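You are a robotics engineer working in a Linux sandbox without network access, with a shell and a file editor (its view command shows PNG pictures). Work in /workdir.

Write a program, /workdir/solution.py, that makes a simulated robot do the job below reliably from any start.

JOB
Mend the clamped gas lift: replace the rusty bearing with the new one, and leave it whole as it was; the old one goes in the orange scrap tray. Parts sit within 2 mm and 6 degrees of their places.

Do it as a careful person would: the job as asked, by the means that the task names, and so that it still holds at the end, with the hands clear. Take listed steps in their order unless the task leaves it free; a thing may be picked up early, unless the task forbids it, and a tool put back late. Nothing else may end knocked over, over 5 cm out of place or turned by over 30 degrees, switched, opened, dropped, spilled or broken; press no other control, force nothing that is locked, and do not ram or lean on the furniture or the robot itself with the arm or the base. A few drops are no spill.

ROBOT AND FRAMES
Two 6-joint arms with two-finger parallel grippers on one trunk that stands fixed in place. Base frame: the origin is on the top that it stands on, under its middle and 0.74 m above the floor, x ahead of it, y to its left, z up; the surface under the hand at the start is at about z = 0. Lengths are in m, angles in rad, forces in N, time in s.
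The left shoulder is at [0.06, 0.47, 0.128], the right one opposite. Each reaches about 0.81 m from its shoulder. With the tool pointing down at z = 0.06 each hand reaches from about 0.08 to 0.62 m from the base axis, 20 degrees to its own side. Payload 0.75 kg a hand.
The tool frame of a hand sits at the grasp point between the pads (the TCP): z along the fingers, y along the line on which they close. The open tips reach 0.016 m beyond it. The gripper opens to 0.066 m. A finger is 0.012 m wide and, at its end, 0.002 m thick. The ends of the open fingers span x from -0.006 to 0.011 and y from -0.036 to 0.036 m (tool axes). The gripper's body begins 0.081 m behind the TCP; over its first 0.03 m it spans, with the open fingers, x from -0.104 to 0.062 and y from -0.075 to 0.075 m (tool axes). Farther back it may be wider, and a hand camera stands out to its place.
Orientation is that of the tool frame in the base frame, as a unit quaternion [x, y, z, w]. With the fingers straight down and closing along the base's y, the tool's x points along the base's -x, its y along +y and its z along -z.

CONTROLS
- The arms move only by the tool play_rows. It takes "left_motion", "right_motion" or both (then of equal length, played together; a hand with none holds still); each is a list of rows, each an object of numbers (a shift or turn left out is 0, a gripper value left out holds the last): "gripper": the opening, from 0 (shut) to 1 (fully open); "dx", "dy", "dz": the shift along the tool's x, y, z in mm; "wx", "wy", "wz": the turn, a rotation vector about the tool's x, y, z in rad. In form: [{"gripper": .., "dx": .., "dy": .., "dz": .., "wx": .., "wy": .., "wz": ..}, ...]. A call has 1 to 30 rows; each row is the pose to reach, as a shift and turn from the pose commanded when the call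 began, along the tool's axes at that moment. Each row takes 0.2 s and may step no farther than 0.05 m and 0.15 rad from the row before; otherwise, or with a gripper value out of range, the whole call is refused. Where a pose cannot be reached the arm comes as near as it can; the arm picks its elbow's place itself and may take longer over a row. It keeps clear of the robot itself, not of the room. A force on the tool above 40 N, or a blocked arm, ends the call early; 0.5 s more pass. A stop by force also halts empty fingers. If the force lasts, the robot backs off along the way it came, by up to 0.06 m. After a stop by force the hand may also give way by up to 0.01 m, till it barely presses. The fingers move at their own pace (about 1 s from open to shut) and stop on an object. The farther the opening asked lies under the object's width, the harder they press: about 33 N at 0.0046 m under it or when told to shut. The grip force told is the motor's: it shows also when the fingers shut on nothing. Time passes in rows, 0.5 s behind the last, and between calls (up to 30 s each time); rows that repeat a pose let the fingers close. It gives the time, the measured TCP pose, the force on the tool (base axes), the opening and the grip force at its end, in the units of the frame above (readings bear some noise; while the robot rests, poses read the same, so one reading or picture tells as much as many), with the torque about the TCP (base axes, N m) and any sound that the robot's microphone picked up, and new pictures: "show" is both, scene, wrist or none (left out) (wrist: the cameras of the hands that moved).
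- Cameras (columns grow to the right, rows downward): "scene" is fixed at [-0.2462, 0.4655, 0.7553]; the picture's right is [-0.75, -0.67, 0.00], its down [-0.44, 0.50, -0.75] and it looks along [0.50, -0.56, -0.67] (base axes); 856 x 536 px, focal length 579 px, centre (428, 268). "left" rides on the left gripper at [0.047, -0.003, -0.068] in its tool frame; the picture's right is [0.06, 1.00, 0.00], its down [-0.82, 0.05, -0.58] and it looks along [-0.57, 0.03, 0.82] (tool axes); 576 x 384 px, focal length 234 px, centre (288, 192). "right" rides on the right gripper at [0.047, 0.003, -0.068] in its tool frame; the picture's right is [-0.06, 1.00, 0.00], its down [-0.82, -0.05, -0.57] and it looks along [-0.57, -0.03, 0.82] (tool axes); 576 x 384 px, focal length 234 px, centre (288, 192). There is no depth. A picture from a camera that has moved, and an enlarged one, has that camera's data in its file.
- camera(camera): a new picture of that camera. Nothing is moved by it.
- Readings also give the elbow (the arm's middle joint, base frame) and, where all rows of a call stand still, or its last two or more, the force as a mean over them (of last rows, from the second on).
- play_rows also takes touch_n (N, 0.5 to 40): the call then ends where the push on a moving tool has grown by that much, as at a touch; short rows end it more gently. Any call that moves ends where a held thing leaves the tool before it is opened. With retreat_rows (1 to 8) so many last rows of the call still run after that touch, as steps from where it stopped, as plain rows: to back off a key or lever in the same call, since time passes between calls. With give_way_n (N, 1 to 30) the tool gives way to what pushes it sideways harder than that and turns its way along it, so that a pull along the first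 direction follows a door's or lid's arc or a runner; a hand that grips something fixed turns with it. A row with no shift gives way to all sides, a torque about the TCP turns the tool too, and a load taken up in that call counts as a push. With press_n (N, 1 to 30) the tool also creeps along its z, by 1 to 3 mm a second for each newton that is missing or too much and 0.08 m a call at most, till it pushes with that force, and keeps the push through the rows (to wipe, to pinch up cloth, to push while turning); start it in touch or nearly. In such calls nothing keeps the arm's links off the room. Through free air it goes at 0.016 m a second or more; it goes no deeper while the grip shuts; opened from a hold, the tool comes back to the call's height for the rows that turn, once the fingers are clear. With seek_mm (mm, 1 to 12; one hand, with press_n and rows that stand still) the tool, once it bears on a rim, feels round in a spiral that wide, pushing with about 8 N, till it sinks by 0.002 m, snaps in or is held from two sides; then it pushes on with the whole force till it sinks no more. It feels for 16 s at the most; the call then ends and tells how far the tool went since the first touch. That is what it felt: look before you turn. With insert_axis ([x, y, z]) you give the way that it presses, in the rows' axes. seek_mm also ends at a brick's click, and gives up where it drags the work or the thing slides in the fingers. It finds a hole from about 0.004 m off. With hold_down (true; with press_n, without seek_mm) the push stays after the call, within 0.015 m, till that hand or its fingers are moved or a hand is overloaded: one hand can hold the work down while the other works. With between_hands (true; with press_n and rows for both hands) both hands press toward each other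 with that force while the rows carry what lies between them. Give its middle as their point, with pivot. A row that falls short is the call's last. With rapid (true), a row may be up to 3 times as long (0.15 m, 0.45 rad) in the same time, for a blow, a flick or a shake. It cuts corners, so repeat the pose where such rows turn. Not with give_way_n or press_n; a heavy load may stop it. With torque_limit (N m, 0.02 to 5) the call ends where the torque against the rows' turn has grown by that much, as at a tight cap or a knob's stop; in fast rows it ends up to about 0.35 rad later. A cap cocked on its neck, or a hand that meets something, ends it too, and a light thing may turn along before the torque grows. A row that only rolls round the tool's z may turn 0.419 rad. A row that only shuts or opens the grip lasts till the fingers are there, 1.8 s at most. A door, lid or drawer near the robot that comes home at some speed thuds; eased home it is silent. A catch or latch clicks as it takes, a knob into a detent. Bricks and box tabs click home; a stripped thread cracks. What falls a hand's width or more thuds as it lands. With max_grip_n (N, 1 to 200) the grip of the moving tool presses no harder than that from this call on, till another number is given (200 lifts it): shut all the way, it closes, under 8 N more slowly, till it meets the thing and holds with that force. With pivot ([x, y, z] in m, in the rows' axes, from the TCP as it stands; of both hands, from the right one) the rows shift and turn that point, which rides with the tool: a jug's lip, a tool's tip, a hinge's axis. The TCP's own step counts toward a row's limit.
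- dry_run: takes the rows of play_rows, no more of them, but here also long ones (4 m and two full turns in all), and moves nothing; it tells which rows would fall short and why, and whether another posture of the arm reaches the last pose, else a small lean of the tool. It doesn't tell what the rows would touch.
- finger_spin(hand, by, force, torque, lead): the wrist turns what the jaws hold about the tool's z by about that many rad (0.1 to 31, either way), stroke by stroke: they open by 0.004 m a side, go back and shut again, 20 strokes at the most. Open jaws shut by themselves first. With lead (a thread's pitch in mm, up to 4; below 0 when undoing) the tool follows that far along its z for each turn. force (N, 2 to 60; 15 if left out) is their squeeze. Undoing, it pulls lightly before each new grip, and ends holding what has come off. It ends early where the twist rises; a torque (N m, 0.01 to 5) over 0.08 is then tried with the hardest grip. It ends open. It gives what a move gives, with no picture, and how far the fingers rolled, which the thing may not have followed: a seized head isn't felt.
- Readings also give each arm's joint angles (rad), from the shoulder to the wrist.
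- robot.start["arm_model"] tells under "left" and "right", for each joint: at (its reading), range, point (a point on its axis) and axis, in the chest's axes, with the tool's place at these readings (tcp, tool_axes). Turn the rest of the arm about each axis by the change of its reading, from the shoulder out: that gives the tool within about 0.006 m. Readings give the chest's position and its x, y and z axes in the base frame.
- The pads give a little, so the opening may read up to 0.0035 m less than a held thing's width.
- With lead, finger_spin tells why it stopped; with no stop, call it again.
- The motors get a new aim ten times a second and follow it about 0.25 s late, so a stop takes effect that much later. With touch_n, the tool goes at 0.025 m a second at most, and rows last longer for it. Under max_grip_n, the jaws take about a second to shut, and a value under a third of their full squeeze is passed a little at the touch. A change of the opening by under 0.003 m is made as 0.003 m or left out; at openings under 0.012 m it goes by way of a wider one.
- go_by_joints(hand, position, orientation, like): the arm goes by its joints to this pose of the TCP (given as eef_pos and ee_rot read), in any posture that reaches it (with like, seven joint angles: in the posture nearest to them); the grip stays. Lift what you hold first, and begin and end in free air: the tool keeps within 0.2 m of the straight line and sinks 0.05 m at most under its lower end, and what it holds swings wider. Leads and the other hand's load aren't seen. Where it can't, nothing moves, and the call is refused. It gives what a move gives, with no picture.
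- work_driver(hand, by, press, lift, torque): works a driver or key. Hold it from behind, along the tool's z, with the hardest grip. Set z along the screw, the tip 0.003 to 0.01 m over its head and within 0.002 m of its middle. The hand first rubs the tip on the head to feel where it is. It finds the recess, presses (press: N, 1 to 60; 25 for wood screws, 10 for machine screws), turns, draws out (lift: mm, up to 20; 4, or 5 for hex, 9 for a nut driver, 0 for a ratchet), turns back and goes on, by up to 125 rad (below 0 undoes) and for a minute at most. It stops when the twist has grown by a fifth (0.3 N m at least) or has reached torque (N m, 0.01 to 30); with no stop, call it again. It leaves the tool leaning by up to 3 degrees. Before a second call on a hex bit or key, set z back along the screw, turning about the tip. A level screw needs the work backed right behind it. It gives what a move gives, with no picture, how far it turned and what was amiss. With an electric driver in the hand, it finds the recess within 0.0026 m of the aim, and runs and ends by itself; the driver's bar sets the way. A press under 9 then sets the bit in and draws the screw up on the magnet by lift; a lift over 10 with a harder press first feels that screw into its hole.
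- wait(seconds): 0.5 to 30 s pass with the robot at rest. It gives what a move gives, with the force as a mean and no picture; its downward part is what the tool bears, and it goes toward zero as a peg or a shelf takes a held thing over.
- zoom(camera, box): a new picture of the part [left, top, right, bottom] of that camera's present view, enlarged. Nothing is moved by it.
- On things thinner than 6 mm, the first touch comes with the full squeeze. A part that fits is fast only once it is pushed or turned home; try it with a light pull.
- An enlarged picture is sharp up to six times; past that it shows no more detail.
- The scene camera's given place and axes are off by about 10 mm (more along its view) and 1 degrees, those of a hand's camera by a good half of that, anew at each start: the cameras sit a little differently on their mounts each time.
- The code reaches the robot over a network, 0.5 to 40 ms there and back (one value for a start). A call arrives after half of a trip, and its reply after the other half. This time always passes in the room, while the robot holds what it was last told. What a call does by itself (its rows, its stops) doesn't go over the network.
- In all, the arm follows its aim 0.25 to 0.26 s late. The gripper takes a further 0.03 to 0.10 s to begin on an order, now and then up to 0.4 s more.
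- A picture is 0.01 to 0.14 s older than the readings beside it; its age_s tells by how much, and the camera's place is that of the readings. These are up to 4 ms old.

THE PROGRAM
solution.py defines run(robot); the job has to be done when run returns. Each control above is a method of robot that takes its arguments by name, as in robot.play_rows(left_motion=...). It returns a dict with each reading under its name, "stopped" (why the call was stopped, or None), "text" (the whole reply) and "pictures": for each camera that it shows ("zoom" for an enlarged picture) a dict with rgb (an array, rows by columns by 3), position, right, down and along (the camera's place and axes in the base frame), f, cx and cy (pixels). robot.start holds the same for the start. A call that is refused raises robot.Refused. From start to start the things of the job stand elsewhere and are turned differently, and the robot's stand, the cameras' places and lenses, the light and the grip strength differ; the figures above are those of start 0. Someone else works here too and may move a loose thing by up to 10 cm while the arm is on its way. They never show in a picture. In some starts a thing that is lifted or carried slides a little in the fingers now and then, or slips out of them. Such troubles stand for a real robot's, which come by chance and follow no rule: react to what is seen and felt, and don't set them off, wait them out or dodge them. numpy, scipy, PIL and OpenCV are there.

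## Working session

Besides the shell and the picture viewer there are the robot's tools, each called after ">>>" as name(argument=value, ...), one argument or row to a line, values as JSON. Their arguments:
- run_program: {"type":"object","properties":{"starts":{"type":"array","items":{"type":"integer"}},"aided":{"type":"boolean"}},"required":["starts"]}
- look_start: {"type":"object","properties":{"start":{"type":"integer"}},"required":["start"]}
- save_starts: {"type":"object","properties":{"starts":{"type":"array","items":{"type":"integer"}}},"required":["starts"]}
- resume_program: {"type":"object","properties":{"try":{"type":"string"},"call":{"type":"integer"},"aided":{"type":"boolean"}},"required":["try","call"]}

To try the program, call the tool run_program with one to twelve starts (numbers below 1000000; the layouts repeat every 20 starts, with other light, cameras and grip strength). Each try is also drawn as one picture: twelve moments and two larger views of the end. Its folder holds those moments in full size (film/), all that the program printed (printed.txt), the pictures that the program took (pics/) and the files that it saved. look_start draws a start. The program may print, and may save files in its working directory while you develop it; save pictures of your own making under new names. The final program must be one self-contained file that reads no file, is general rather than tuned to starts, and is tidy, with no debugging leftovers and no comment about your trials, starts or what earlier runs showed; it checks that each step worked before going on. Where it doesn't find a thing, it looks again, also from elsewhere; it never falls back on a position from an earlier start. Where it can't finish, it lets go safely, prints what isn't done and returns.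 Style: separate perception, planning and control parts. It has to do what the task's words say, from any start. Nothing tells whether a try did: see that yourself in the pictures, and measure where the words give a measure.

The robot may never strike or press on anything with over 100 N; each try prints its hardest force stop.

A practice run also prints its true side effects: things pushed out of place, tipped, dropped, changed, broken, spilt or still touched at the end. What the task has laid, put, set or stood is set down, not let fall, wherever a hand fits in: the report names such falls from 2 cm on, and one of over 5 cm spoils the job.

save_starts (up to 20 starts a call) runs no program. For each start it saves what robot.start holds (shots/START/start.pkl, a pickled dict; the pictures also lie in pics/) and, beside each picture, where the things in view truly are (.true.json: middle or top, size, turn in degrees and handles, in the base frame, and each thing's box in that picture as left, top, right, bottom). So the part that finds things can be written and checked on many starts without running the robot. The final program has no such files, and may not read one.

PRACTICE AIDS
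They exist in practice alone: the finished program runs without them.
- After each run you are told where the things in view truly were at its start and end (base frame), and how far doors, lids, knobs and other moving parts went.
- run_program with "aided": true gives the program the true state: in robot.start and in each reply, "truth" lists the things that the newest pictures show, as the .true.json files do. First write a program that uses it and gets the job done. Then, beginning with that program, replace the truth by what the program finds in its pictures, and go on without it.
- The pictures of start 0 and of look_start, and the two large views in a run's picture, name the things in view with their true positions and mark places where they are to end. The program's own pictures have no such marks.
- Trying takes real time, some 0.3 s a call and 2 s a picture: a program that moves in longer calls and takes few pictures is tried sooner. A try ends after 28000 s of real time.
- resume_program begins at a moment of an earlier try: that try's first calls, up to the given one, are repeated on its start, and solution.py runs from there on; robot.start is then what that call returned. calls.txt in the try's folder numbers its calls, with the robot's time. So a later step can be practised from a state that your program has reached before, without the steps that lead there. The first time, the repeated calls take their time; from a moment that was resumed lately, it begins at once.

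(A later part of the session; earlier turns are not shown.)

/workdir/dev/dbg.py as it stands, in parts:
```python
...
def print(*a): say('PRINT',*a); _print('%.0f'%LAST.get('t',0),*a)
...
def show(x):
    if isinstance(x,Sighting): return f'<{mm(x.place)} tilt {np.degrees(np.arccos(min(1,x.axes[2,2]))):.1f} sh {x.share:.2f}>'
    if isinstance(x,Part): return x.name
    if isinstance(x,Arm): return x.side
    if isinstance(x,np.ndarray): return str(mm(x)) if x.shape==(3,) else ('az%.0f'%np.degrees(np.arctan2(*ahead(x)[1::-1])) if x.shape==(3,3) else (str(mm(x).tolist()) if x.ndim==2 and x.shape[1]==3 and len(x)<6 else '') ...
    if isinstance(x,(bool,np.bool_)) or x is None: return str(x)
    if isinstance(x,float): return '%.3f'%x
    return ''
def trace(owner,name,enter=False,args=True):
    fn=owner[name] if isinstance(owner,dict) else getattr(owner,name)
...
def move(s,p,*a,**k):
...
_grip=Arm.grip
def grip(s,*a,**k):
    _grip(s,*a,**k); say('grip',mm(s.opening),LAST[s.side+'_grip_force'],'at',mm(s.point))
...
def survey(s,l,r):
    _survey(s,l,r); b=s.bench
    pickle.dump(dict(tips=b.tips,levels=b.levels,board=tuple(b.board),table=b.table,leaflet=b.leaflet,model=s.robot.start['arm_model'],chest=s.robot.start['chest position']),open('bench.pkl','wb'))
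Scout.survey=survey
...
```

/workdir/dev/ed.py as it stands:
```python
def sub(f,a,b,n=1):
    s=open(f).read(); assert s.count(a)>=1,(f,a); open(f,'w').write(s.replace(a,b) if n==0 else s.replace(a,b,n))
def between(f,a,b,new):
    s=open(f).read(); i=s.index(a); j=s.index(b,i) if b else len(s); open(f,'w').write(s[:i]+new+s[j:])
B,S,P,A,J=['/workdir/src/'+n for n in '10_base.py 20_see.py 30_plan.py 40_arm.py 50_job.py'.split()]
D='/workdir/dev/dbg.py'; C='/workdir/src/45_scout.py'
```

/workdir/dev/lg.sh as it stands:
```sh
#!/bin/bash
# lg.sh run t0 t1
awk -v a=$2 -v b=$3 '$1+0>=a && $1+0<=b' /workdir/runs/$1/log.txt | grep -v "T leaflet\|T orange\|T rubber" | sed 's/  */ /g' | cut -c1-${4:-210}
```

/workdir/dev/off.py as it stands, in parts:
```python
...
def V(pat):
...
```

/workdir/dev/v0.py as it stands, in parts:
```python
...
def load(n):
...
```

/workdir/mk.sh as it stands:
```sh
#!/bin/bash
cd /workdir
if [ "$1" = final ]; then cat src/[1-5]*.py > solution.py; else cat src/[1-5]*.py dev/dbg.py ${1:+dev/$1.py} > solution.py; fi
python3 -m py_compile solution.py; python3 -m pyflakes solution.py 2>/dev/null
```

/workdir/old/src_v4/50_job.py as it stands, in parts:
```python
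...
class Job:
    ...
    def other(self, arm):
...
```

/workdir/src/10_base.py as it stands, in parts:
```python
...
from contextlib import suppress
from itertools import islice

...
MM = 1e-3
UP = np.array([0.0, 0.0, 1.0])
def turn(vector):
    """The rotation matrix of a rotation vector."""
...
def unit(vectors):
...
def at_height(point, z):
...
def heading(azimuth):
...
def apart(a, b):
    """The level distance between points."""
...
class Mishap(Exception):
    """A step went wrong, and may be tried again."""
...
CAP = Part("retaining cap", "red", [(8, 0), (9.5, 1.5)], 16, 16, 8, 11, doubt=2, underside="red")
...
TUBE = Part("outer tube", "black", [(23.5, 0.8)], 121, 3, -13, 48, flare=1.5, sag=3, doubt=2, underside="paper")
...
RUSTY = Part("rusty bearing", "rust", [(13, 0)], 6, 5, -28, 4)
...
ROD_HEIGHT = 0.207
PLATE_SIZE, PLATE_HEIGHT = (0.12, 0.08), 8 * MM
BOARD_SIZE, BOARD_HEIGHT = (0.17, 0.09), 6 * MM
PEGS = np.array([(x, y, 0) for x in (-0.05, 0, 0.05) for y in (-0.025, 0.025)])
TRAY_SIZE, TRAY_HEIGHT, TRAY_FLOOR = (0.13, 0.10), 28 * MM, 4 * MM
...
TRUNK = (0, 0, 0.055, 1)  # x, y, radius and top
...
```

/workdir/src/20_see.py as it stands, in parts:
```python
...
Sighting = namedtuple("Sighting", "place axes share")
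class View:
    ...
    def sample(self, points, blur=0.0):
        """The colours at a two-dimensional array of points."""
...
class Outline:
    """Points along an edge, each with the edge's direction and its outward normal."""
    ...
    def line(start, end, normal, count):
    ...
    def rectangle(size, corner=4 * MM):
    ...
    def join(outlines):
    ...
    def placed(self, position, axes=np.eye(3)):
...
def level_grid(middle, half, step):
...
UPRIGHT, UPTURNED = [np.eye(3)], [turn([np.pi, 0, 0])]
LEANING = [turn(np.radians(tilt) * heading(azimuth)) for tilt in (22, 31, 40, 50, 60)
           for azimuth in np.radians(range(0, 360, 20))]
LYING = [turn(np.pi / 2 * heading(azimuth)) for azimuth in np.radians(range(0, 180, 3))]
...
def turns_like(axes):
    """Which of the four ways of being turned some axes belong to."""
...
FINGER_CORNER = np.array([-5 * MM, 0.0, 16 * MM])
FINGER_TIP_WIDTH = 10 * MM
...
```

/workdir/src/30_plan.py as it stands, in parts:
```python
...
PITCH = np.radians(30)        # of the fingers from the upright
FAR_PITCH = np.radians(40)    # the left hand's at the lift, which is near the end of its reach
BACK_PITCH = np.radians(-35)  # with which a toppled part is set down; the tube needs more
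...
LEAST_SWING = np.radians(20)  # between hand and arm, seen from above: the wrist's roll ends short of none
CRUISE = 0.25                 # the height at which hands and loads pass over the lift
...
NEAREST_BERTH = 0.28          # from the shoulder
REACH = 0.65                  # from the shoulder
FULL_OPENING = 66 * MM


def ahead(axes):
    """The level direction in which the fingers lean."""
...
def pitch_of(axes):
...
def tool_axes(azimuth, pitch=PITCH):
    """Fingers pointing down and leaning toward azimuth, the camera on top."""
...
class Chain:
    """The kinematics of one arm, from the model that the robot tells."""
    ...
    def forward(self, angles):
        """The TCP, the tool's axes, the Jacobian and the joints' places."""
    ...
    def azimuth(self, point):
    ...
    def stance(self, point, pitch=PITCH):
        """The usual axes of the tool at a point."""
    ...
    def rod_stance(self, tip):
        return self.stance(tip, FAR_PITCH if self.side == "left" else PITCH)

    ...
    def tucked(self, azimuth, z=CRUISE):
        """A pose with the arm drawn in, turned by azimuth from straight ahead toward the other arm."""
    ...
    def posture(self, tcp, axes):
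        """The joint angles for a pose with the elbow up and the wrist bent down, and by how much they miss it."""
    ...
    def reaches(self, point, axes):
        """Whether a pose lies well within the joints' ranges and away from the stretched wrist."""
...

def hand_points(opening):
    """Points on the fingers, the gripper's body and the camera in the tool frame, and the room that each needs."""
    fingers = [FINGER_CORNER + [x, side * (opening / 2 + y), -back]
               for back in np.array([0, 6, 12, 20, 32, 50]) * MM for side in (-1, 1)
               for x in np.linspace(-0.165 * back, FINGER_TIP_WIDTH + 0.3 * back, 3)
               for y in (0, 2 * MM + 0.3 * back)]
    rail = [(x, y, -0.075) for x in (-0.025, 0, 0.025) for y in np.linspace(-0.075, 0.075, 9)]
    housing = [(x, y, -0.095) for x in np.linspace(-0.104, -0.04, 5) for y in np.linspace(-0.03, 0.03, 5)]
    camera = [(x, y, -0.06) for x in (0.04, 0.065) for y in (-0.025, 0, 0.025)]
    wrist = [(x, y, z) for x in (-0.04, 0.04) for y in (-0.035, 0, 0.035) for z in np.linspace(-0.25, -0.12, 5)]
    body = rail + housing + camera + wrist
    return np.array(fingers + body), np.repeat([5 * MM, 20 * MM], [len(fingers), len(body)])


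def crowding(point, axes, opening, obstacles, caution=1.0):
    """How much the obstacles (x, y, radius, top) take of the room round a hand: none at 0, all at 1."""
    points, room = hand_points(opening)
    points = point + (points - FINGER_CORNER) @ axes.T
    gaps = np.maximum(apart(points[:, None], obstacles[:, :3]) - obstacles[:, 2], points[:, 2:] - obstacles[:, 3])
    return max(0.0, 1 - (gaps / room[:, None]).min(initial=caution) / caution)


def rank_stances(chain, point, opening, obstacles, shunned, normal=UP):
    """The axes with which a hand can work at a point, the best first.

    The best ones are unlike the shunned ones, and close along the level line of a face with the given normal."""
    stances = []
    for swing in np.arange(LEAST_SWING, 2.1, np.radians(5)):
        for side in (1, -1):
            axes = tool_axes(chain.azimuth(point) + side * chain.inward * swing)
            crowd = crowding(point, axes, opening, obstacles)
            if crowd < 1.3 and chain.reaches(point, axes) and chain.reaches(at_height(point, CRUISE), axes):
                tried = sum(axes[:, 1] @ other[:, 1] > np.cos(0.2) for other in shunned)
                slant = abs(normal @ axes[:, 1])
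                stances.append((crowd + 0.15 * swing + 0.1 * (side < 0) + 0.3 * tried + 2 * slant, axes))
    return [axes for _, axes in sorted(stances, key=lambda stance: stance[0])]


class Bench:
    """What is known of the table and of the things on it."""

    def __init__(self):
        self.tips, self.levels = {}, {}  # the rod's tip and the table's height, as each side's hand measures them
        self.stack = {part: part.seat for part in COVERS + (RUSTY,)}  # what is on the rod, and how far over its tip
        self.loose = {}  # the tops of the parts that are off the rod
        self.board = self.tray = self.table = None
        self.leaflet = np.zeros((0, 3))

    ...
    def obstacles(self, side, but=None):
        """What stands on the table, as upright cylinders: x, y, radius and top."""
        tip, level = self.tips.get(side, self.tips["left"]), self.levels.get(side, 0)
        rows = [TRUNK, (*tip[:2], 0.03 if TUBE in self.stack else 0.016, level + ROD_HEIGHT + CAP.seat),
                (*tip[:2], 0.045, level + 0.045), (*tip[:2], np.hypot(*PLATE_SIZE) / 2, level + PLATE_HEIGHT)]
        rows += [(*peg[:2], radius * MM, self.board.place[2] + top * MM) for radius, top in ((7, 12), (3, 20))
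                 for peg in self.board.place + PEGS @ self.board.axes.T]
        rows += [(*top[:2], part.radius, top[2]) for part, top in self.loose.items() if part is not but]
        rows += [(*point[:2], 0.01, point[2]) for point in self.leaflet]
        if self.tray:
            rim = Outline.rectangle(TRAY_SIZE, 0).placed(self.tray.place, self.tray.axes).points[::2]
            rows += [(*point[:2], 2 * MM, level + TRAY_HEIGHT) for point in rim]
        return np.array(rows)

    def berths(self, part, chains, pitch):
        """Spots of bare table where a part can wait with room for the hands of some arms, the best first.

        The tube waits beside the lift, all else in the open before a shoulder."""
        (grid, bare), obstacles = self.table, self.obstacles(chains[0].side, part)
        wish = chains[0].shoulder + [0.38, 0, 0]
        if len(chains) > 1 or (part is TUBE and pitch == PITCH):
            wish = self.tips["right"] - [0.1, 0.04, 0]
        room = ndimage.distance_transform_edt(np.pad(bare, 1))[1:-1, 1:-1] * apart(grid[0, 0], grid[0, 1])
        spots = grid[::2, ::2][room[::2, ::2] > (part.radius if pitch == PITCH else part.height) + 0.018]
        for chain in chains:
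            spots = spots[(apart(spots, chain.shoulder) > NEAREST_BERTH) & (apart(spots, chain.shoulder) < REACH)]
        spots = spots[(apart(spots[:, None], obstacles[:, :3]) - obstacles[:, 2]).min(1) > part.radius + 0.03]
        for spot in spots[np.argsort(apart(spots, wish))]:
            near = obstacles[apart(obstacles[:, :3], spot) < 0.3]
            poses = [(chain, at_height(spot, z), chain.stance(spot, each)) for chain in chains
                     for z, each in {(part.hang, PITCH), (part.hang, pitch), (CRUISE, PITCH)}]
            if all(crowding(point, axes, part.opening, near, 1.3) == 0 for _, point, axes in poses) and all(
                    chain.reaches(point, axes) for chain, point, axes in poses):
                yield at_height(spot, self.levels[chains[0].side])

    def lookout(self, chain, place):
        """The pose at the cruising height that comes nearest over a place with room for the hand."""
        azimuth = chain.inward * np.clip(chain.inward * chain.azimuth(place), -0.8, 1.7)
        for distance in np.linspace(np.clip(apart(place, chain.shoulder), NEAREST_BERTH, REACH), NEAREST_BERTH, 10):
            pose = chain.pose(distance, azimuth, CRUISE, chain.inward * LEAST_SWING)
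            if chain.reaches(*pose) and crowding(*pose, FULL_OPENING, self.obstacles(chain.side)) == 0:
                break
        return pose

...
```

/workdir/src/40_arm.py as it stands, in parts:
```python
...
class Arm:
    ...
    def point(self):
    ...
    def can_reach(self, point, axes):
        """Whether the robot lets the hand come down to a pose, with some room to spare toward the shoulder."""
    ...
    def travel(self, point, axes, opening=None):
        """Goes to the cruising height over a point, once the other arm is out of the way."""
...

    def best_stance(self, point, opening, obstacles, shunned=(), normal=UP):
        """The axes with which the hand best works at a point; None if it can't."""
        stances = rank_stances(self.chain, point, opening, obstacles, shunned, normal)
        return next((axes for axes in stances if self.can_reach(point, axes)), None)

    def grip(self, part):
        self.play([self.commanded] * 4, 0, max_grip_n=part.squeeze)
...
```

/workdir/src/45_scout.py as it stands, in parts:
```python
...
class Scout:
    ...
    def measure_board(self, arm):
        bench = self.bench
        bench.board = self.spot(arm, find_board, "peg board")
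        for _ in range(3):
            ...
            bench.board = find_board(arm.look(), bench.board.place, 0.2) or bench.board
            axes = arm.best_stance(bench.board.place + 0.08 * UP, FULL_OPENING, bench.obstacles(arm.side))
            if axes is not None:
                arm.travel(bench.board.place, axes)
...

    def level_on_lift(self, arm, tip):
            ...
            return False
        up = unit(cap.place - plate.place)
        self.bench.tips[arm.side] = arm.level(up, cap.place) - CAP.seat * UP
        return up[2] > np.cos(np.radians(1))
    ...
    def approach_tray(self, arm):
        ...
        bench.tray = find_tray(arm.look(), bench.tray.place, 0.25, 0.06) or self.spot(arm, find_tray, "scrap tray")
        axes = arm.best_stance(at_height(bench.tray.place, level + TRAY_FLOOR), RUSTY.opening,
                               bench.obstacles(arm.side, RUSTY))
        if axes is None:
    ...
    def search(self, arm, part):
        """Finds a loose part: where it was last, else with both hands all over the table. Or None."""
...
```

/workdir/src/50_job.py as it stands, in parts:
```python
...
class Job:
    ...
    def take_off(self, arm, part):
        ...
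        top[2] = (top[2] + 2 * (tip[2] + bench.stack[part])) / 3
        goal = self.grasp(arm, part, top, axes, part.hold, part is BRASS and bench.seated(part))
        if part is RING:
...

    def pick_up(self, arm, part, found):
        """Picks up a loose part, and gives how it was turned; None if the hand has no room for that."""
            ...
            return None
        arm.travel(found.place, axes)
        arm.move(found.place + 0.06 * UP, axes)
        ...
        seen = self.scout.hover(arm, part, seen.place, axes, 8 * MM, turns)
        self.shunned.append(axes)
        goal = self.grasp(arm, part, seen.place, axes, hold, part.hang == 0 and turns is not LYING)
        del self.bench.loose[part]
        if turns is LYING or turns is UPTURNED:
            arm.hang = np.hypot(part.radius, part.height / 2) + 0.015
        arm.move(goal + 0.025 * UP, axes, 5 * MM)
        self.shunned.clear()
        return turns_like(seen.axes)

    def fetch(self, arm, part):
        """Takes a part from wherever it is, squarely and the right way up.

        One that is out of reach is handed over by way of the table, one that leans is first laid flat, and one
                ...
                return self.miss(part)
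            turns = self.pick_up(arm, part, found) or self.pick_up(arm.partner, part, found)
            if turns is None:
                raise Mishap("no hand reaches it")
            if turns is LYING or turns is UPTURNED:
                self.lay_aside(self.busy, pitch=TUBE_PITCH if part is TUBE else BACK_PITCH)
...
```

>>> run_program(
  starts=[7,9,13,16],
  aided=true,
)

```text
start 7: the program ran to its end; ended at 765 s after 530 calls; force stops 0; side effects: none; picture: runs/031_start7/film.png
truly, at the start (base frame, m): new bearing middle [0.229, -0.306, 0.01], turned -103.0 degrees; outer tube middle [0.25, -0.1, 0.133], turned -90.0 degrees; brass washer middle [0.25, -0.1, 0.196], turned -90.0 degrees; retaining cap middle [0.25, -0.1, 0.207], turned -90.0 degrees; orange scrap tray top [0.203, 0.033, 0.004], turned -97.0 degrees
truly, at the end (base frame, m): rubber bumper middle [0.25, -0.1, 0.135], turned -90.0 degrees; thrust washer middle [0.25, -0.1, 0.171], turned -95.0 degrees; new bearing middle [0.479, -0.412, 0.004], turned -78.0 degrees; thrust washer middle [0.47, -0.514, 0.002], turned 125.0 degrees; cushion ring middle [0.406, -0.495, 0.004], turned -51.0 degrees; outer tube middle [0.129, -0.14, 0.061], turned -81.0 degrees; brass washer middle [0.411, -0.431, 0.002], turned -127.0 degrees; retaining cap middle [0.448, -0.464, 0.008], turned -154.0 degrees; rusty bearing middle [0.205, 0.029, 0.008], turned -70.0 degrees; orange scrap tray top [0.204, 0.032, 0.004], turned -97.0 degrees
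214 Trying to x: it has slipped out of the fingers
229 Trying to x: no hand reaches it
230 Trying to x: no hand reaches it
557 Trying to scrap: it has slipped out of the fingers
622 ok rusty bearing 256
692 FAIL new bearing there is no free spot for the new bearing
765 END cpu 132

start 9: the program ran to its end; ended at 708 s after 475 calls; force stops 0; side effects: none; picture: runs/031_start9/film.png
truly, at the start (base frame, m): new bearing middle [0.207, -0.285, 0.01], turned -85.0 degrees; outer tube middle [0.25, -0.1, 0.133], turned -90.0 degrees; brass washer middle [0.25, -0.1, 0.196], turned -90.0 degrees; retaining cap middle [0.25, -0.1, 0.207], turned -90.0 degrees; orange scrap tray top [0.202, 0.073, 0.004], turned -118.0 degrees; leaflet middle [0.427, -0.147, 0.133], turned -88.0 degrees
truly, at the end (base frame, m): rubber bumper middle [0.25, -0.1, 0.135], turned -90.0 degrees; thrust washer middle [0.25, -0.1, 0.171], turned -66.0 degrees; new bearing middle [0.408, -0.529, 0.004], turned -172.0 degrees; thrust washer middle [0.509, -0.467, 0.002], turned -139.0 degrees; cushion ring middle [0.467, -0.519, 0.004], turned -147.0 degrees; outer tube middle [0.13, -0.141, 0.061], turned -75.0 degrees; brass washer middle [0.4, -0.469, 0.002], turned -139.0 degrees; retaining cap middle [0.446, -0.468, 0.008], turned -153.0 degrees; rusty bearing middle [0.207, 0.067, 0.008], turned -71.0 degrees; orange scrap tray top [0.205, 0.07, 0.004], turned -118.0 degrees; leaflet middle [0.427, -0.147, 0.133], turned -88.0 degrees
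582 ok rusty bearing 233
641 FAIL new bearing there is no free spot for the new bearing
708 END cpu 98

start 13: the program ran to its end; ended at 1001 s after 662 calls; force stops 7, the hardest at 64 N; side effects: none; picture: runs/031_start13/film.png
truly, at the start (base frame, m): new bearing middle [0.283, -0.2, 0.01], turned -83.0 degrees; outer tube middle [0.3, 0.0, 0.133], turned -90.0 degrees; brass washer middle [0.3, 0.0, 0.196], turned -90.0 degrees; retaining cap middle [0.3, 0.0, 0.207], turned -90.0 degrees; orange scrap tray top [0.29, 0.212, 0.004], turned -113.0 degrees; orange scrap tray middle [0.29, 0.212, 0.014], turned -113.0 degrees; leaflet middle [0.529, 0.119, 0.133], turned -87.0 degrees
truly, at the end (base frame, m): rubber bumper middle [0.3, 0.0, 0.135], turned -90.0 degrees; thrust washer middle [0.3, 0.0, 0.172], turned -92.0 degrees; thrust washer middle [0.479, -0.525, 0.002], turned 165.0 degrees; cushion ring middle [0.401, -0.474, 0.004], turned -143.0 degrees; outer tube middle [0.187, -0.046, 0.061], turned -81.0 degrees; brass washer middle [0.45, -0.424, 0.002], turned -149.0 degrees; retaining cap middle [0.45, -0.475, 0.008], turned -156.0 degrees; rusty bearing middle [0.289, 0.204, 0.008], turned -52.0 degrees; orange scrap tray top [0.291, 0.21, 0.004], turned -113.0 degrees; orange scrap tray middle [0.291, 0.21, 0.014], turned -113.0 degrees; leaflet middle [0.529, 0.119, 0.133], turned -87.0 degrees
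606 ok rusty bearing 252
859 Trying to mount: it has slipped out of the fingers
874 Trying to mount: stopped in row 9 (right hand): the force on the tool passed its limit at 56 N (the readings are from after the stop); the commanded pose is now the measured one
880 Trying to mount: stopped in row 9 (right hand): the force on the tool passed its limit at 46 N (the readings are from after the stop); the commanded pose is now the measured one
888 Trying to mount: stopped in row 9 (right hand): the force on the tool passed its limit at 64 N (the readings are from after the stop); the commanded pose is now the measured one
894 Trying to mount: stopped in row 9 (right hand): the force on the tool passed its limit at 46 N (the readings are from after the stop); the commanded pose is now the measured one
902 Trying to mount: stopped in row 9 (right hand): the force on the tool passed its limit at 64 N (the readings are from after the stop); the commanded pose is now the measured one
908 Trying to mount: stopped in row 9 (right hand): the force on the tool passed its limit at 46 N (the readings are from after the stop); the commanded pose is now the measured one
916 Trying to mount: stopped in row 9 (right hand): the force on the tool passed its limit at 54 N (the readings are from after the stop); the commanded pose is now the measured one
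923 FAIL new bearing 8 attempts have failed
1001 END cpu 126

start 16: the program ran to its end; ended at 954 s after 648 calls; force stops 0; side effects: none; picture: runs/031_start16/film.png
truly, at the start (base frame, m): new bearing middle [0.27, -0.227, 0.01], turned -72.0 degrees; outer tube middle [0.3, -0.05, 0.133], turned -90.0 degrees; brass washer middle [0.3, -0.05, 0.196], turned -90.0 degrees; retaining cap middle [0.3, -0.05, 0.207], turned -90.0 degrees; orange scrap tray top [0.224, 0.063, 0.004], turned -115.0 degrees
truly, at the end (base frame, m): rubber bumper middle [0.3, -0.05, 0.135], turned -90.0 degrees; thrust washer middle [0.3, -0.05, 0.171], turned -89.0 degrees; new bearing middle [0.3, -0.05, 0.176], turned -98.0 degrees; thrust washer middle [0.401, -0.485, 0.002], turned -140.0 degrees; cushion ring middle [0.446, -0.515, 0.004], turned -162.0 degrees; outer tube middle [0.181, -0.095, 0.061], turned -83.0 degrees; brass washer middle [0.416, -0.425, 0.002], turned -144.0 degrees; retaining cap middle [0.448, -0.463, 0.008], turned -151.0 degrees; rusty bearing middle [0.23, 0.058, 0.008], turned -67.0 degrees; orange scrap tray top [0.228, 0.063, 0.004], turned -115.0 degrees
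631 ok rusty bearing 281
889 ok new bearing 143
954 END cpu 132
```

```bash
cd /workdir && dev/lg.sh 031_start7 205 262 170 | grep -v "seated\|spot_part\|T new\|T outer\|T retaining\|T brass\|T rusty\|look_over\|LOCATE\|SEARCH\|settle\|FETCH\|REMOVE\|sink" | head -42
```

```text
 205.4 #140 grip 24.4 6.1 at [ 249.2 -104.2 186.4]
 207.7 #141 T cushion ring [0.25, -0.1, 0.204] tilt 1
 207.7 #142 T thrust washer [0.25, -0.1, 0.171] tilt 2
 207.7 #142 pic 38 at [ 249.2 -103.6 204.2]
 207.7 #142 find_part cushion ring [ 248.9 -103.5 209.1] 0.009 0.005 -> <[ 249.1 -102.7 208.1] tilt 0.0 sh 1.00>
 207.7 #142 check_grip right -> [ 2.7 -0.2 -2.9]
 207.7 #143 pic 39 at [ 249.3 -103.8 204.1]
 207.7 #143 shows_washer_under -> False
 209.8 #144 T cushion ring [0.252, -0.1, 0.221] tilt 1
 209.8 #145 pic 40 at [ 251.1 -104. 220.5]
 209.8 #145 find_part cushion ring [ 250.9 -103.8 225.4] 0.009 0.005 -> <[ 251. -103.1 224.3] tilt 0.0 sh 1.00>
 209.8 #145 check_grip right -> [ 2.7 -0.2 -2.9]
 209.8 #145 LAY_ASIDE right
 213.2 #147 !! play_rows {'stopped': 'stopped in row 14 (right hand): the held thing left the tool; the commanded pose is now the measured one', 'heard': 'thud'}
 213.2 #147 T cushion ring [0.267, -0.148, 0.021] tilt 143
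 213.9 #148 T cushion ring [0.269, -0.148, 0.012] tilt 180
 213.9 #148 PRINT Trying to x: it has slipped out of the fingers
 213.9 #148 RECOVER cushion ring
 216.4 #150 LOOK_ON_ROD right cushion ring
 221.2 #153 pic 41 at [ 248.2 -103.6 231. ]
 221.2 #153 find_part cushion ring [ 248.3 -103.1 203.2] 0.008 0.014 -> None
 221.2 #153 LOOK_OVER right cushion ring [ 347.5 -381. 7.9]
 225.2 #155 pic 42 at [ 349.4 -381. 248.9]
 225.2 #156 pic 43 at [ 349.4 -380.9 248.9]
 225.2 #156 find_part cushion ring [ 266.8 -135.9 7.9] 0.005 0.025 -> <[ 270.2 -147. 22.8] tilt 0.0 sh 1.00>
 225.2 #156 locate -> <[ 270.2 -147. 22.8] tilt 0.0 sh 1.00>
 225.2 #156 LOOK_OVER right cushion ring [ 270.2 -147. 22.8]
 228.6 #158 pic 44 at [ 270.4 -147.2 249.6]
 228.6 #159 pic 45 at [ 270.4 -147.2 249.6]
 228.6 #159 find_part cushion ring [ 264.8 -148.4 7.9] 0.005 0.025 -> <[ 264.2 -149.5 16. ] tilt 0.0 sh 1.00>
 228.6 #159 locate -> <[ 264.2 -149.5 16. ] tilt 0.0 sh 1.00>
 228.6 #159 search -> <[ 264.2 -149.5 16. ] tilt 0.0 sh 1.00>
 228.6 #159 PICK_UP right cushion ring <[ 264.2 -149.5 16. ] tilt 0.0 sh 1.00>
 228.6 #159 best_stance right [ 264.2 -149.5 11. ] 0.034 [ -0. -0. 1000.] -> None
 228.6 #159 PICK_UP left cushion ring <[ 264.2 -149.5 16. ] tilt 0.0 sh 1.00>
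 228.6 #159 best_stance left [ 264.2 -149.5 11. ] 0.034 [ -0. -0. 1000.] -> None
 228.6 #159 PRINT Trying to x: no hand reaches it
 228.6 #159 RECOVER cushion ring
 228.6 #159 LOOK_OVER right cushion ring [ 264.2 -149.5 16. ]
 230.4 #161 pic 46 at [ 264.7 -149.4 247.7]
 230.4 #162 pic 47 at [ 264.8 -149.4 247.7]
 230.4 #162 find_part cushion ring [ 264.2 -149.5 7.9] 0.005 0.025 -> <[ 264.1 -149.6 16.5] tilt 0.0 sh 1.00>
```

```bash
cd /workdir && dev/lg.sh 031_start13 815 890 200 | grep -v "seated\|spot_part\|T outer\|T retaining\|T brass\|T rusty\|T thrust\|T cush\|look_over\|LOCATE\|SEARCH\|FETCH\|REMOVE" | tail -36
```

```text
 872.8 #574 !! play_rows {'stopped': 'stopped in row 9 (right hand): the force on the tool passed its limit at 56 N (the readings are from after the stop); the commanded pose is now the measured one'}
 873.6 #575 PRINT Trying to mount: stopped in row 9 (right hand): the force on the tool passed its limit at 56 N (the readings are from after the stop); the commanded pose is now the measured one
 873.6 #575 RECOVER new bearing
 873.6 #575 MOUNT new bearing
 873.6 #575 LOOK_OVER right new bearing [333.2 72.8 7.3]
 875.9 #577 pic 179 at [333.2 72. 251.9]
 875.9 #578 pic 180 at [333.2 72. 251.9]
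 875.9 #578 find_part new bearing [333.2 74.1 4. ] 0.005 0.025 -> <[333. 72.7 7. ] tilt 0.0 sh 0.96>
 875.9 #578 locate -> <[333. 72.7 7. ] tilt 0.0 sh 0.96>
 875.9 #578 search -> <[333. 72.7 7. ] tilt 0.0 sh 0.96>
 875.9 #578 PICK_UP right new bearing <[333. 72.7 7. ] tilt 0.0 sh 0.96>
 875.9 #579 best_stance right [333. 72.7 3. ] 0.035 [ -0. -0. 1000.] -> az83
 879.8 #581 !! play_rows {'stopped': 'stopped in row 9 (right hand): the force on the tool passed its limit at 46 N (the readings are from after the stop); the commanded pose is now the measured one'}
 880.5 #582 PRINT Trying to mount: stopped in row 9 (right hand): the force on the tool passed its limit at 46 N (the readings are from after the stop); the commanded pose is now the measured one
 880.5 #582 RECOVER new bearing
 880.5 #582 MOUNT new bearing
 880.5 #582 LOOK_OVER right new bearing [333. 72.7 7. ]
 882.8 #584 pic 181 at [331.5 72.1 254.6]
 882.8 #585 pic 182 at [331.5 72.1 254.6]
 882.8 #585 find_part new bearing [334.4 74. 4. ] 0.005 0.025 -> <[333.2 72.5 7. ] tilt 0.0 sh 0.92>
 882.8 #585 locate -> <[333.2 72.5 7. ] tilt 0.0 sh 0.92>
 882.8 #585 search -> <[333.2 72.5 7. ] tilt 0.0 sh 0.92>
 882.8 #585 PICK_UP right new bearing <[333.2 72.5 7. ] tilt 0.0 sh 0.92>
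 882.8 #586 best_stance right [333.2 72.5 3. ] 0.035 [ -0. -0. 1000.] -> az83
 886.7 #588 !! play_rows {'stopped': 'stopped in row 9 (right hand): the force on the tool passed its limit at 64 N (the readings are from after the stop); the commanded pose is now the measured one'}
 887.5 #589 PRINT Trying to mount: stopped in row 9 (right hand): the force on the tool passed its limit at 64 N (the readings are from after the stop); the commanded pose is now the measured one
 887.5 #589 RECOVER new bearing
 887.5 #589 MOUNT new bearing
 887.5 #589 LOOK_OVER right new bearing [333.2 72.5 7. ]
 889.8 #591 pic 183 at [331.6 70.7 256.2]
 889.8 #592 pic 184 at [331.6 70.6 256.2]
 889.8 #592 find_part new bearing [333.2 73.9 4. ] 0.005 0.025 -> <[333.1 72.8 6.9] tilt 0.0 sh 0.94>
 889.8 #592 locate -> <[333.1 72.8 6.9] tilt 0.0 sh 0.94>
 889.8 #592 search -> <[333.1 72.8 6.9] tilt 0.0 sh 0.94>
 889.8 #592 PICK_UP right new bearing <[333.1 72.8 6.9] tilt 0.0 sh 0.94>
 889.8 #593 best_stance right [333.1 72.8 2.9] 0.035 [ -0. -0. 1000.] -> az83
```

```bash
cd /workdir && cat > dev/falls.py <<'E'
import glob,re,sys,numpy as np
n=0
for f in sorted(sum([glob.glob('/workdir/runs/%s_start*/log.txt'%r) for r in sys.argv[1].split(',')],[])):
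    L=open(f).read().split('\n'); run=f.split('/')[3]; n+=1; ctx=''; lift=None
    for i,l in enumerate(L):
        m=re.search(r'T outer tube \[(.*?)\]',l)
        if m and lift is None: lift=np.array(m[1].split(','),float)
        m=re.search(r'(TAKE_OFF|PICK_UP|LAY_ASIDE|THREAD|SET_DOWN|APPROACH_TRAY)',l)
        if m: ctx=m[1]
        if 'PRINT' in l and ('slipped' in l or 'squarely' in l) and not any('DROPPED' in k for k in L[i-4:i]):
            name=next((re.search('RECOVER (.*)',k)[1] for k in L[i:i+3] if 'RECOVER' in k),'?')
            end=None
            for k in L[i+1:i+90]:
                m=re.search(r'search +-> <\[(.*?)\] tilt ([\d.]+)',k)
                if m: end=np.array(m[1].split(),float); tilt=m[2]; break
                if 'TAKE_OFF' in k or 'LAY_ASIDE' in k: break
            print(run,l.split()[0],ctx,name,'sq' if 'squarely' in l else '', 'on rod/held' if end is None else ((end-[*lift[:2]*1e3,0]).round(),tilt))
print(n)
E
python3 dev/falls.py 023,024,025,026,027,029,030,031
```

```text
025_start1 791.8 THREAD outer tube sq on rod/held
025_start10 308.0 SET_DOWN thrust washer  (array([ 144., -476.,    2.]), '40.3')
025_start10 491.8 LAY_ASIDE thrust washer  (array([ 193., -503.,   16.]), '13.6')
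025_start11 580.4 THREAD cushion ring sq on rod/held
025_start6 227.4 TAKE_OFF cushion ring  on rod/held
026_start23 465.8 PICK_UP new bearing  (array([ -32., -194.,   16.]), '3.4')
026_start23 2644.5 PICK_UP cushion ring  (array([ 113., -423.,   10.]), '3.8')
026_start23 2670.5 PICK_UP cushion ring  (array([ 114., -423.,   10.]), '2.6')
026_start23 2697.7 PICK_UP cushion ring  (array([ 113., -423.,   10.]), '4.1')
026_start32 625.6 THREAD thrust washer  (array([ 185., -402.,   26.]), '13.7')
026_start32 773.0 THREAD cushion ring  (array([-122.,  -57.,  125.]), '0.0')
026_start33 224.8 TAKE_OFF cushion ring  on rod/held
026_start33 249.6 TAKE_OFF cushion ring sq on rod/held
026_start33 300.5 TAKE_OFF cushion ring sq on rod/held
026_start33 401.4 LAY_ASIDE thrust washer  (array([  46., -404.,    3.]), '5.1')
026_start33 591.1 THREAD new bearing  (array([ -73., -291.,    9.]), '17.1')
026_start33 674.3 LAY_ASIDE new bearing  (array([  70., -428.,    6.]), '0.7')
026_start36 229.7 LAY_ASIDE cushion ring  (array([  12., -442.,   25.]), '90.0')
026_start36 382.8 TAKE_OFF thrust washer  on rod/held
026_start37 287.6 SET_DOWN thrust washer  (array([ 171., -418.,   23.]), '17.8')
026_start37 703.3 PICK_UP cushion ring  (array([ 132., -522.,    4.]), '4.0')
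026_start45 216.3 TAKE_OFF cushion ring  on rod/held
026_start47 220.3 TAKE_OFF cushion ring  on rod/held
026_start49 560.2 THREAD cushion ring  (array([-122.,  -56.,  123.]), '0.0')
027_start10 232.9 TAKE_OFF cushion ring  on rod/held
029_start6 473.1 LAY_ASIDE brass washer  (array([-184.,  169.,   -1.]), '0.0')
031_start13 859.1 THREAD new bearing  (array([33., 73.,  7.]), '0.0')
031_start7 213.9 LAY_ASIDE cushion ring  (array([ 14., -50.,  16.]), '0.0')
031_start7 557.0 SET_DOWN rusty bearing  (array([-114.,  229.,    8.]), '0.0')
36
```

```bash
cd /workdir/dev && python3 - <<'E'
exec(open('/workdir/dev/off.py').read())
import pickle
d=pickle.load(open('/workdir/runs/031_start13/bench.pkl','rb')); R=Chain('right',d['model']['right'],np.array(d['chest']))
p=np.array([.333,.073,0.003]); ax=tool_axes(np.radians(83)); a,m=R.posture(p-ax@FINGER_CORNER,ax); print(R.forward(a)[3]*1e3)
tiles=[]
for pat,c in (('031_start13/179',d['tips']['right']),('031_start7/044',[.2483,-.1031,0])):
    v=V(pat)
    for z in (.008,.04):
        g=level_grid(np.array([c[0],c[1],z]),.08,.0004); im=v.sample(g).astype('u1').copy()
        for k in range(0,401,25): cv2.line(im,(k,195),(k,205),(255,0,0),1); cv2.line(im,(195,k),(205,k),(255,0,0),1)
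        tiles.append(im)
Image.fromarray(np.hstack(tiles)).save('/workdir/m.png')
E
cd ..; python3 mont.py m2.png 3 500 runs/031_start13/179*.png runs/031_start7/042*.png runs/031_start7/044*.png; python3 -c "
from PIL import Image
a,b=Image.open('m.png'),Image.open('m2.png'); c=Image.new('RGB',(1604,a.height+b.height)); c.paste(a,(0,0)); c.paste(b,(0,a.height)); c.save('m.png')"
```

```text
[[  60.   -469.9    80.  ]
 [  60.   -469.9   128.  ]
 [ 181.73 -264.04  318.7 ]
 [ 274.09 -107.98  234.39]
 [ 320.28  -29.87  192.24]
 [ 326.72   22.17  101.61]]
```

View /workdir/m.png

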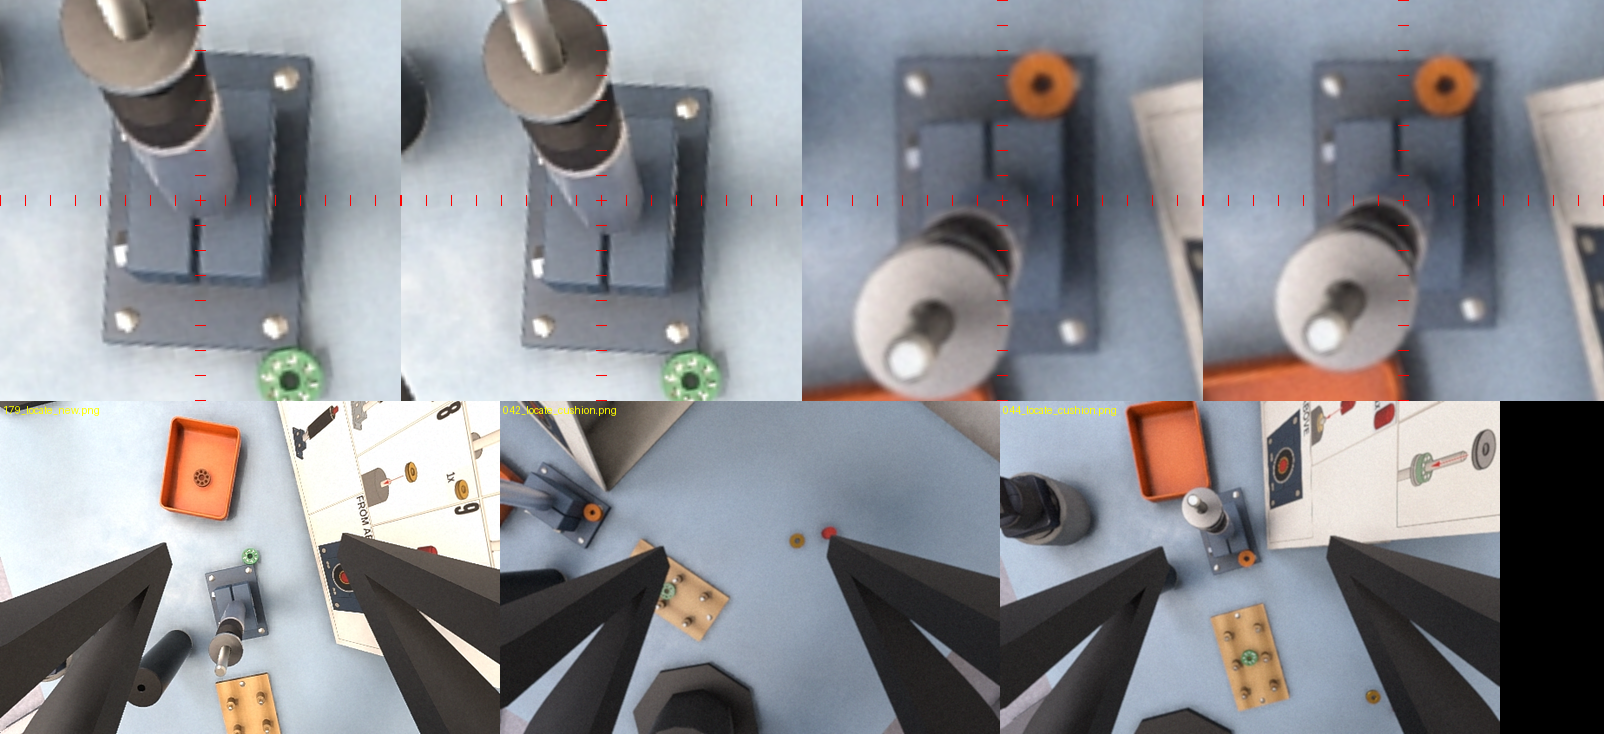

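```bash
cd /workdir && python3 - <<'E'
import sys; sys.path.insert(0,'/workdir/dev')
from ed import *
sub(B,'PLATE_SIZE, PLATE_HEIGHT = (0.12, 0.08), 8 * MM\n','PLATE_SIZE, PLATE_HEIGHT = (0.12, 0.08), 8 * MM\nCLAMP_SIZE, CLAMP_HEIGHT = (0.066, 0.05), 43 * MM\n')
sub(P,"FAR_PITCH = np.radians(40)    # the left hand's at the lift, which is near the end of its reach","FLAT_PITCH = np.radians(40)   # reaches farther, and keeps the camera off what stands ahead")
sub(P,'FAR_PITCH if self.side','FLAT_PITCH if self.side')
between(P,'def hand_points','class Bench','''def hand_points(opening):
    """Points on the fingers, and on the gripper's body and the camera, in the tool frame."""
    fingers = [FINGER_CORNER + [x, side * (opening / 2 + y), -back]
               for back in np.array([0, 6, 12, 20, 32, 50]) * MM for side in (-1, 1)
               for x in np.linspace(-0.165 * back, FINGER_TIP_WIDTH + 0.3 * back, 3)
               for y in (0, 2 * MM + 0.3 * back)]
    rail = [(x, y, -0.075) for x in (-0.025, 0, 0.025) for y in np.linspace(-0.075, 0.075, 9)]
    housing = [(x, y, -0.095) for x in np.linspace(-0.104, -0.04, 5) for y in np.linspace(-0.03, 0.03, 5)]
    camera = [(x, y, -0.06) for x in (0.04, 0.065) for y in (-0.025, 0, 0.025)]
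    return np.array(fingers), np.array(rail + housing + camera)


def clearance(points, obstacles):
    """The least gap between some points and some obstacles, which are upright cylinders: x, y, radius and top."""
    beside = apart(points[:, None], obstacles[:, :3]) - obstacles[:, 2]
    return np.maximum(beside, points[:, 2:] - obstacles[:, 3]).min(initial=1)


def room(chain, point, axes, opening, obstacles):
    """The room round the fingers, and round the rest of the hand and the forearm: none at 0, enough from 1."""
    fingers, body = (point + (points - FINGER_CORNER) @ axes.T for points in hand_points(opening))
    wrist = point - np.linspace(0.13, 0.22, 5)[:, None] * axes[:, 2]
    forearm = wrist[-1] + np.linspace(0, 0.14, 7)[:, None] * (0.35 * UP - heading(chain.azimuth(wrist[-1])))
    limb = clearance(np.vstack([wrist, forearm]), obstacles) - LIMB_RADIUS
    return clearance(fingers, obstacles) / (5 * MM), min(clearance(body, obstacles), limb) / (20 * MM)


def rank_stances(chain, point, opening, obstacles, shunned, normal):
    """The axes with which a hand can work at a point, each after its cost, the best first.

    The best ones are unlike the shunned ones, and close along the level line of a face with the given normal."""
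    stances = []
    for swing, side, pitch in product(np.arange(LEAST_SWING, 2.1, np.radians(5)), (1, -1), (PITCH, FLAT_PITCH)):
        axes = tool_axes(chain.azimuth(point) + side * chain.inward * swing, pitch)
        fingers, body = room(chain, point, axes, opening, obstacles)
        if body > 0.3 and chain.reaches(point, axes) and chain.reaches(at_height(point, CRUISE), axes):
            crowding = max(1 - fingers, 0) + 2 * max(1 - body, 0)
            awkwardness = 0.15 * swing + 0.1 * (side < 0) + 0.8 * (pitch != PITCH)
            tried = sum(axes[:, 1] @ other[:, 1] > np.cos(0.25) for other in shunned)
            stances.append((crowding + awkwardness + 0.5 * tried + 2 * abs(normal @ axes[:, 1]), axes))
    return sorted(stances, key=lambda stance: stance[0])


''')
sub(P,'FULL_OPENING = 66 * MM\n','FULL_OPENING = 66 * MM\nLIMB_RADIUS = 0.04\n')
sub(B,'from itertools import islice','from itertools import islice, product')
sub(P,'self.board = self.tray = self.table = None','self.plate = self.board = self.tray = self.table = None')
between(P,'        rows = [TRUNK','    def berths','''        rows = [TRUNK, (*tip[:2], 0.026 if TUBE in self.stack else 0.015, level + ROD_HEIGHT + CAP.seat)]
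        rows += [(*peg[:2], radius * MM, self.board.place[2] + top * MM) for radius, top in ((7, 12), (3, 20))
                 for peg in self.board.place + PEGS @ self.board.axes.T]
        rows += [(*top[:2], part.radius, top[2]) for part, top in self.loose.items() if part is not but]
        rows += [(*point[:2], 0.01, point[2]) for point in self.leaflet]
        boxes = [(tip, self.plate.axes, PLATE_SIZE, PLATE_HEIGHT), (tip, self.plate.axes, CLAMP_SIZE, CLAMP_HEIGHT)]
        if self.tray:
            boxes.append((self.tray.place, self.tray.axes, TRAY_SIZE, TRAY_HEIGHT))
        for middle, axes, size, height in boxes:
            edge = Outline.rectangle(size, 0).placed(middle, axes).points[::2]
            rows += [(*point[:2], 2 * MM, level + height) for point in edge]
        return np.array(rows)

''')
between(P,'        (grid, bare), obstacles','    def lookout','''        (grid, bare), obstacles = self.table, self.obstacles(chains[0].side, part)
        wish, caution = chains[0].shoulder + [0.38, 0, 0], 1.3 if len(chains) == 1 else 0.6
        if len(chains) > 1 or (part is TUBE and pitch == PITCH):
            wish = self.tips["right"] - [0.1, 0.04, 0]
        free = ndimage.distance_transform_edt(np.pad(bare, 1))[1:-1, 1:-1] * apart(grid[0, 0], grid[0, 1])
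        spots = grid[::2, ::2][free[::2, ::2] > (part.radius if pitch == PITCH else part.height) + 0.014 * caution]
        for chain in chains:
            spots = spots[(apart(spots, chain.shoulder) > NEAREST_BERTH) & (apart(spots, chain.shoulder) < REACH)]
        gaps = (apart(spots[:, None], obstacles[:, :3]) - obstacles[:, 2]).min(1)
        spots = spots[gaps > part.radius + 0.023 * caution]
        for spot in spots[np.argsort(apart(spots, wish))]:
            near = obstacles[apart(obstacles[:, :3], spot) < 0.3]
            poses = [(chain, at_height(spot, z), chain.stance(spot, each)) for chain in chains
                     for z, each in {(part.hang, PITCH), (part.hang, pitch), (CRUISE, PITCH)}]
            if (all(min(room(*pose, part.opening, near)) > caution for pose in poses)
                    and all(chain.reaches(point, axes) for chain, point, axes in poses)):
                yield at_height(spot, self.levels[chains[0].side])

''')
sub(P,'crowding(*pose, FULL_OPENING, self.obstacles(chain.side)) == 0:','min(room(chain, *pose, FULL_OPENING, self.obstacles(chain.side))) > 1:')
between(A,'    def best_stance','    def grip','''    def best_stance(self, point, opening, obstacles, shunned=(), normal=UP):
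        """The cost of the best way for the hand to work at a point, and its axes; these are None if there is none."""
        stances = rank_stances(self.chain, point, opening, obstacles, shunned, normal)
        return next(((cost, axes) for cost, axes in stances if self.can_reach(point, axes)), (np.inf, None))

''')
sub(C,'            axes = arm.best_stance(bench.board','            _, axes = arm.best_stance(bench.board')
sub(C,'''        axes = arm.best_stance(at_height(bench.tray.place, level + TRAY_FLOOR), RUSTY.opening,
                               bench.obstacles(arm.side, RUSTY))''','''        _, axes = arm.best_stance(at_height(bench.tray.place, level + TRAY_FLOOR), RUSTY.opening,
                                  bench.obstacles(arm.side, RUSTY))''')
sub(C,'''        up = unit(cap.place - plate.place)
''','''        up, self.bench.plate = unit(cap.place - plate.place), plate
''')
between(J,'    def pick_up','        arm.travel(found.place, axes)','''    def choose_hand(self, arm, part, point, normal):
        """The arm and the axes with which a loose part is best picked up; the other arm only if it does far better."""
        (cost, axes), (other_cost, other_axes) = (
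            each.best_stance(point, part.opening, self.bench.obstacles(each.side, part), self.shunned, normal)
            for each in (arm, arm.partner))
        if axes is None and other_axes is None:
            raise Mishap("no hand reaches it")
        return (arm, axes) if cost < other_cost + 2 else (arm.partner, other_axes)

    def pick_up(self, arm, part, found):
        """Picks up a loose part, with this arm if that goes well; gives how it is turned in the hand."""
        turns = turns_like(found.axes)
        hold = 1.4 * part.radius if turns is LYING else part.hold
        arm, axes = self.choose_hand(arm, part, found.place - hold * UP, found.axes[:, 2])
        self.shunned.append(axes)
''')
sub(J,'''        self.shunned.append(axes)
        goal = self.grasp''','''        goal = self.grasp''')
sub(J,'''        if turns is LYING or turns is UPTURNED:
            arm.hang = np.hypot(part.radius, part.height / 2) + 0.015
        arm.move(goal + 0.025 * UP, axes, 5 * MM)
        self.shunned.clear()
        return turns_like(seen.axes)
''','''        arm.move(goal + 0.025 * UP, axes, 5 * MM)
        self.shunned.clear()
        if turns is LYING or turns is UPTURNED:
            arm.hang = np.hypot(part.radius, part.height / 2) + 0.015
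            return turns
        return turns_like(seen.axes) if np.isclose(pitch_of(axes), PITCH) else LEANING
''')
sub(J,'''            turns = self.pick_up(arm, part, found) or self.pick_up(arm.partner, part, found)
            if turns is None:
                raise Mishap("no hand reaches it")
''','''            turns = self.pick_up(arm, part, found)
''')
sub(D,"    if isinstance(x,float): return '%.3f'%x\n","    if isinstance(x,float): return '%.3f'%x\n    if type(x) is tuple: return ' '.join(map(show,x))\n")
sub(D,"'az%.0f'%np.degrees(np.arctan2(*ahead(x)[1::-1]))","'az%.0f/%.0f'%tuple(np.degrees([np.arctan2(*ahead(x)[1::-1]),pitch_of(x)]))")
sub(D,"board=tuple(b.board),","board=tuple(b.board),plate=tuple(b.plate),")
E
cat > dev/t_map.py <<'E'
exec(open('/workdir/dev/off.py').read())
import pickle,json
tiles=[]
for f in sys.argv[1:]:
    f='/workdir/runs/'+f; d=pickle.load(open(f+'/bench.pkl','rb')); b=Bench(); b.tips,b.levels,b.table,b.leaflet=d['tips'],d['levels'],d['table'],d['leaflet']; b.board=Sighting(*d['board'])
    b.plate=Sighting(*d['plate']) if 'plate' in d else Sighting(0,turn(np.pi/2*UP),1)
    L,R=[Chain(s,d['model'][s],np.array(d['chest'])) for s in('left','right')]
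    t=[t for t in json.load(open(glob.glob('/workdir/shots/%d/**/*scene*.true.json'%(int(f.split('start')[1])%20),recursive=True)[0]))['things'] if 'tray' in t['name']][0] if 0 else None
    import re
    m=re.search(r'T orange scrap tray \[(.*?)\]',open(f+'/log.txt').read()); 
    b.stack.pop(TUBE); b.loose[TUBE]=next(b.berths(TUBE,[R],PITCH))+TUBE.height*UP
    tip=b.tips['right']; n=13; im=np.zeros((2*n+1,2*n+1,3),'u1'); ob=b.obstacles('right')
    for i in range(-n,n+1,1):
        for j in range(-n,n+1,1):
            if (i+j)%2 and max(abs(i),abs(j))>6: continue
            p=at_height(tip,0)+[-i*.01,-j*.01,0]; q=np.abs((p-at_height(tip,0))@b.plate.axes)[:2]
            if np.hypot(i,j)<2.7: continue
            if all(q<np.array(CLAMP_SIZE)/2): p[2]=.045
            elif all(q<np.array(CLAMP_SIZE)/2+.011): continue
            elif all(q<np.array(PLATE_SIZE)/2): p[2]=.008
            near=ob[apart(ob[:,:3],p)<.3]; r=rank_stances(R,p,.036,near,(),UP); c=r[0][0] if r else 99
            l=rank_stances(L,p,.036,near,(),UP) if c>2 else []; cl=l[0][0] if l else 99
            im[i+n,j+n]=(255,0,0) if c==cl==99 else (0,0,255) if cl+2<c else (0,max(60,255-70*c),0) if np.isclose(pitch_of(r[0][1]),PITCH) else (max(60,255-50*c),)*2+(0,)
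    tiles.append(cv2.resize(im,None,fx=14,fy=14,interpolation=0))
Image.fromarray(np.hstack(tiles)).save('/workdir/m.png')
E
./mk.sh; cd dev; time python3 t_map.py 031_start13 031_start7
```

```text
real	3m32.488s
user	3m32.522s
sys	0m0.096s
```

View /workdir/m.png

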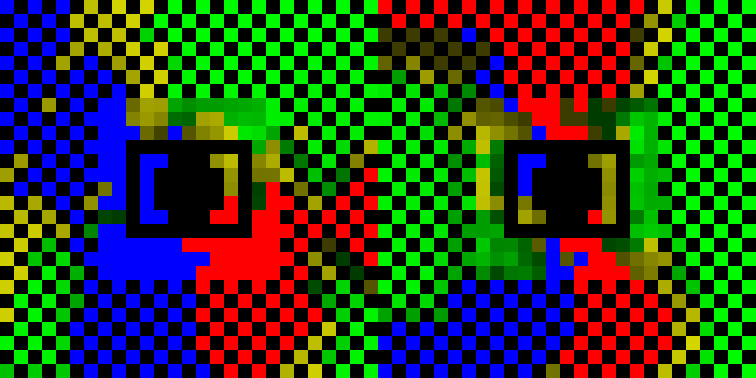

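```bash
cd /workdir && python3 - <<'E'
import sys; sys.path.insert(0,'/workdir/dev')
from ed import *
sub(P,'''        if len(chains) > 1 or (part is TUBE and pitch == PITCH):
            wish = self.tips["right"] - [0.1, 0.04, 0]
''','''        if part is TUBE and pitch == PITCH:
            wish = chains[0].tucked(1.75)[0]
''')
sub(P,'The tube waits beside the lift, all else in the open before a shoulder.','The tall tube waits out of the way beside the trunk, all else in the open before a shoulder.')
sub('/workdir/dev/t_map.py',"    tip=b.tips","    print(b.loose[TUBE]); tip=b.tips")
sub('/workdir/dev/t_map.py',"if (i+j)%2 and max(abs(i),abs(j))>6: continue","if (i+j)%2: continue")
sub('/workdir/dev/t_map.py',"'/workdir/m.png'","'/workdir/m_%s.png'%sys.argv[1]")
E
cd dev; (python3 t_map.py 031_start13 031_start16 & python3 t_map.py 031_start7 031_start9; wait); cd ..; python3 mont.py m.png 2 756 m_031_start13.png m_031_start7.png
```

```text
[ 0.01 -0.17  0.12]
[ 0.01 -0.16  0.12]
[ 0.01 -0.17  0.12]
[ 0.01 -0.17  0.12]
```

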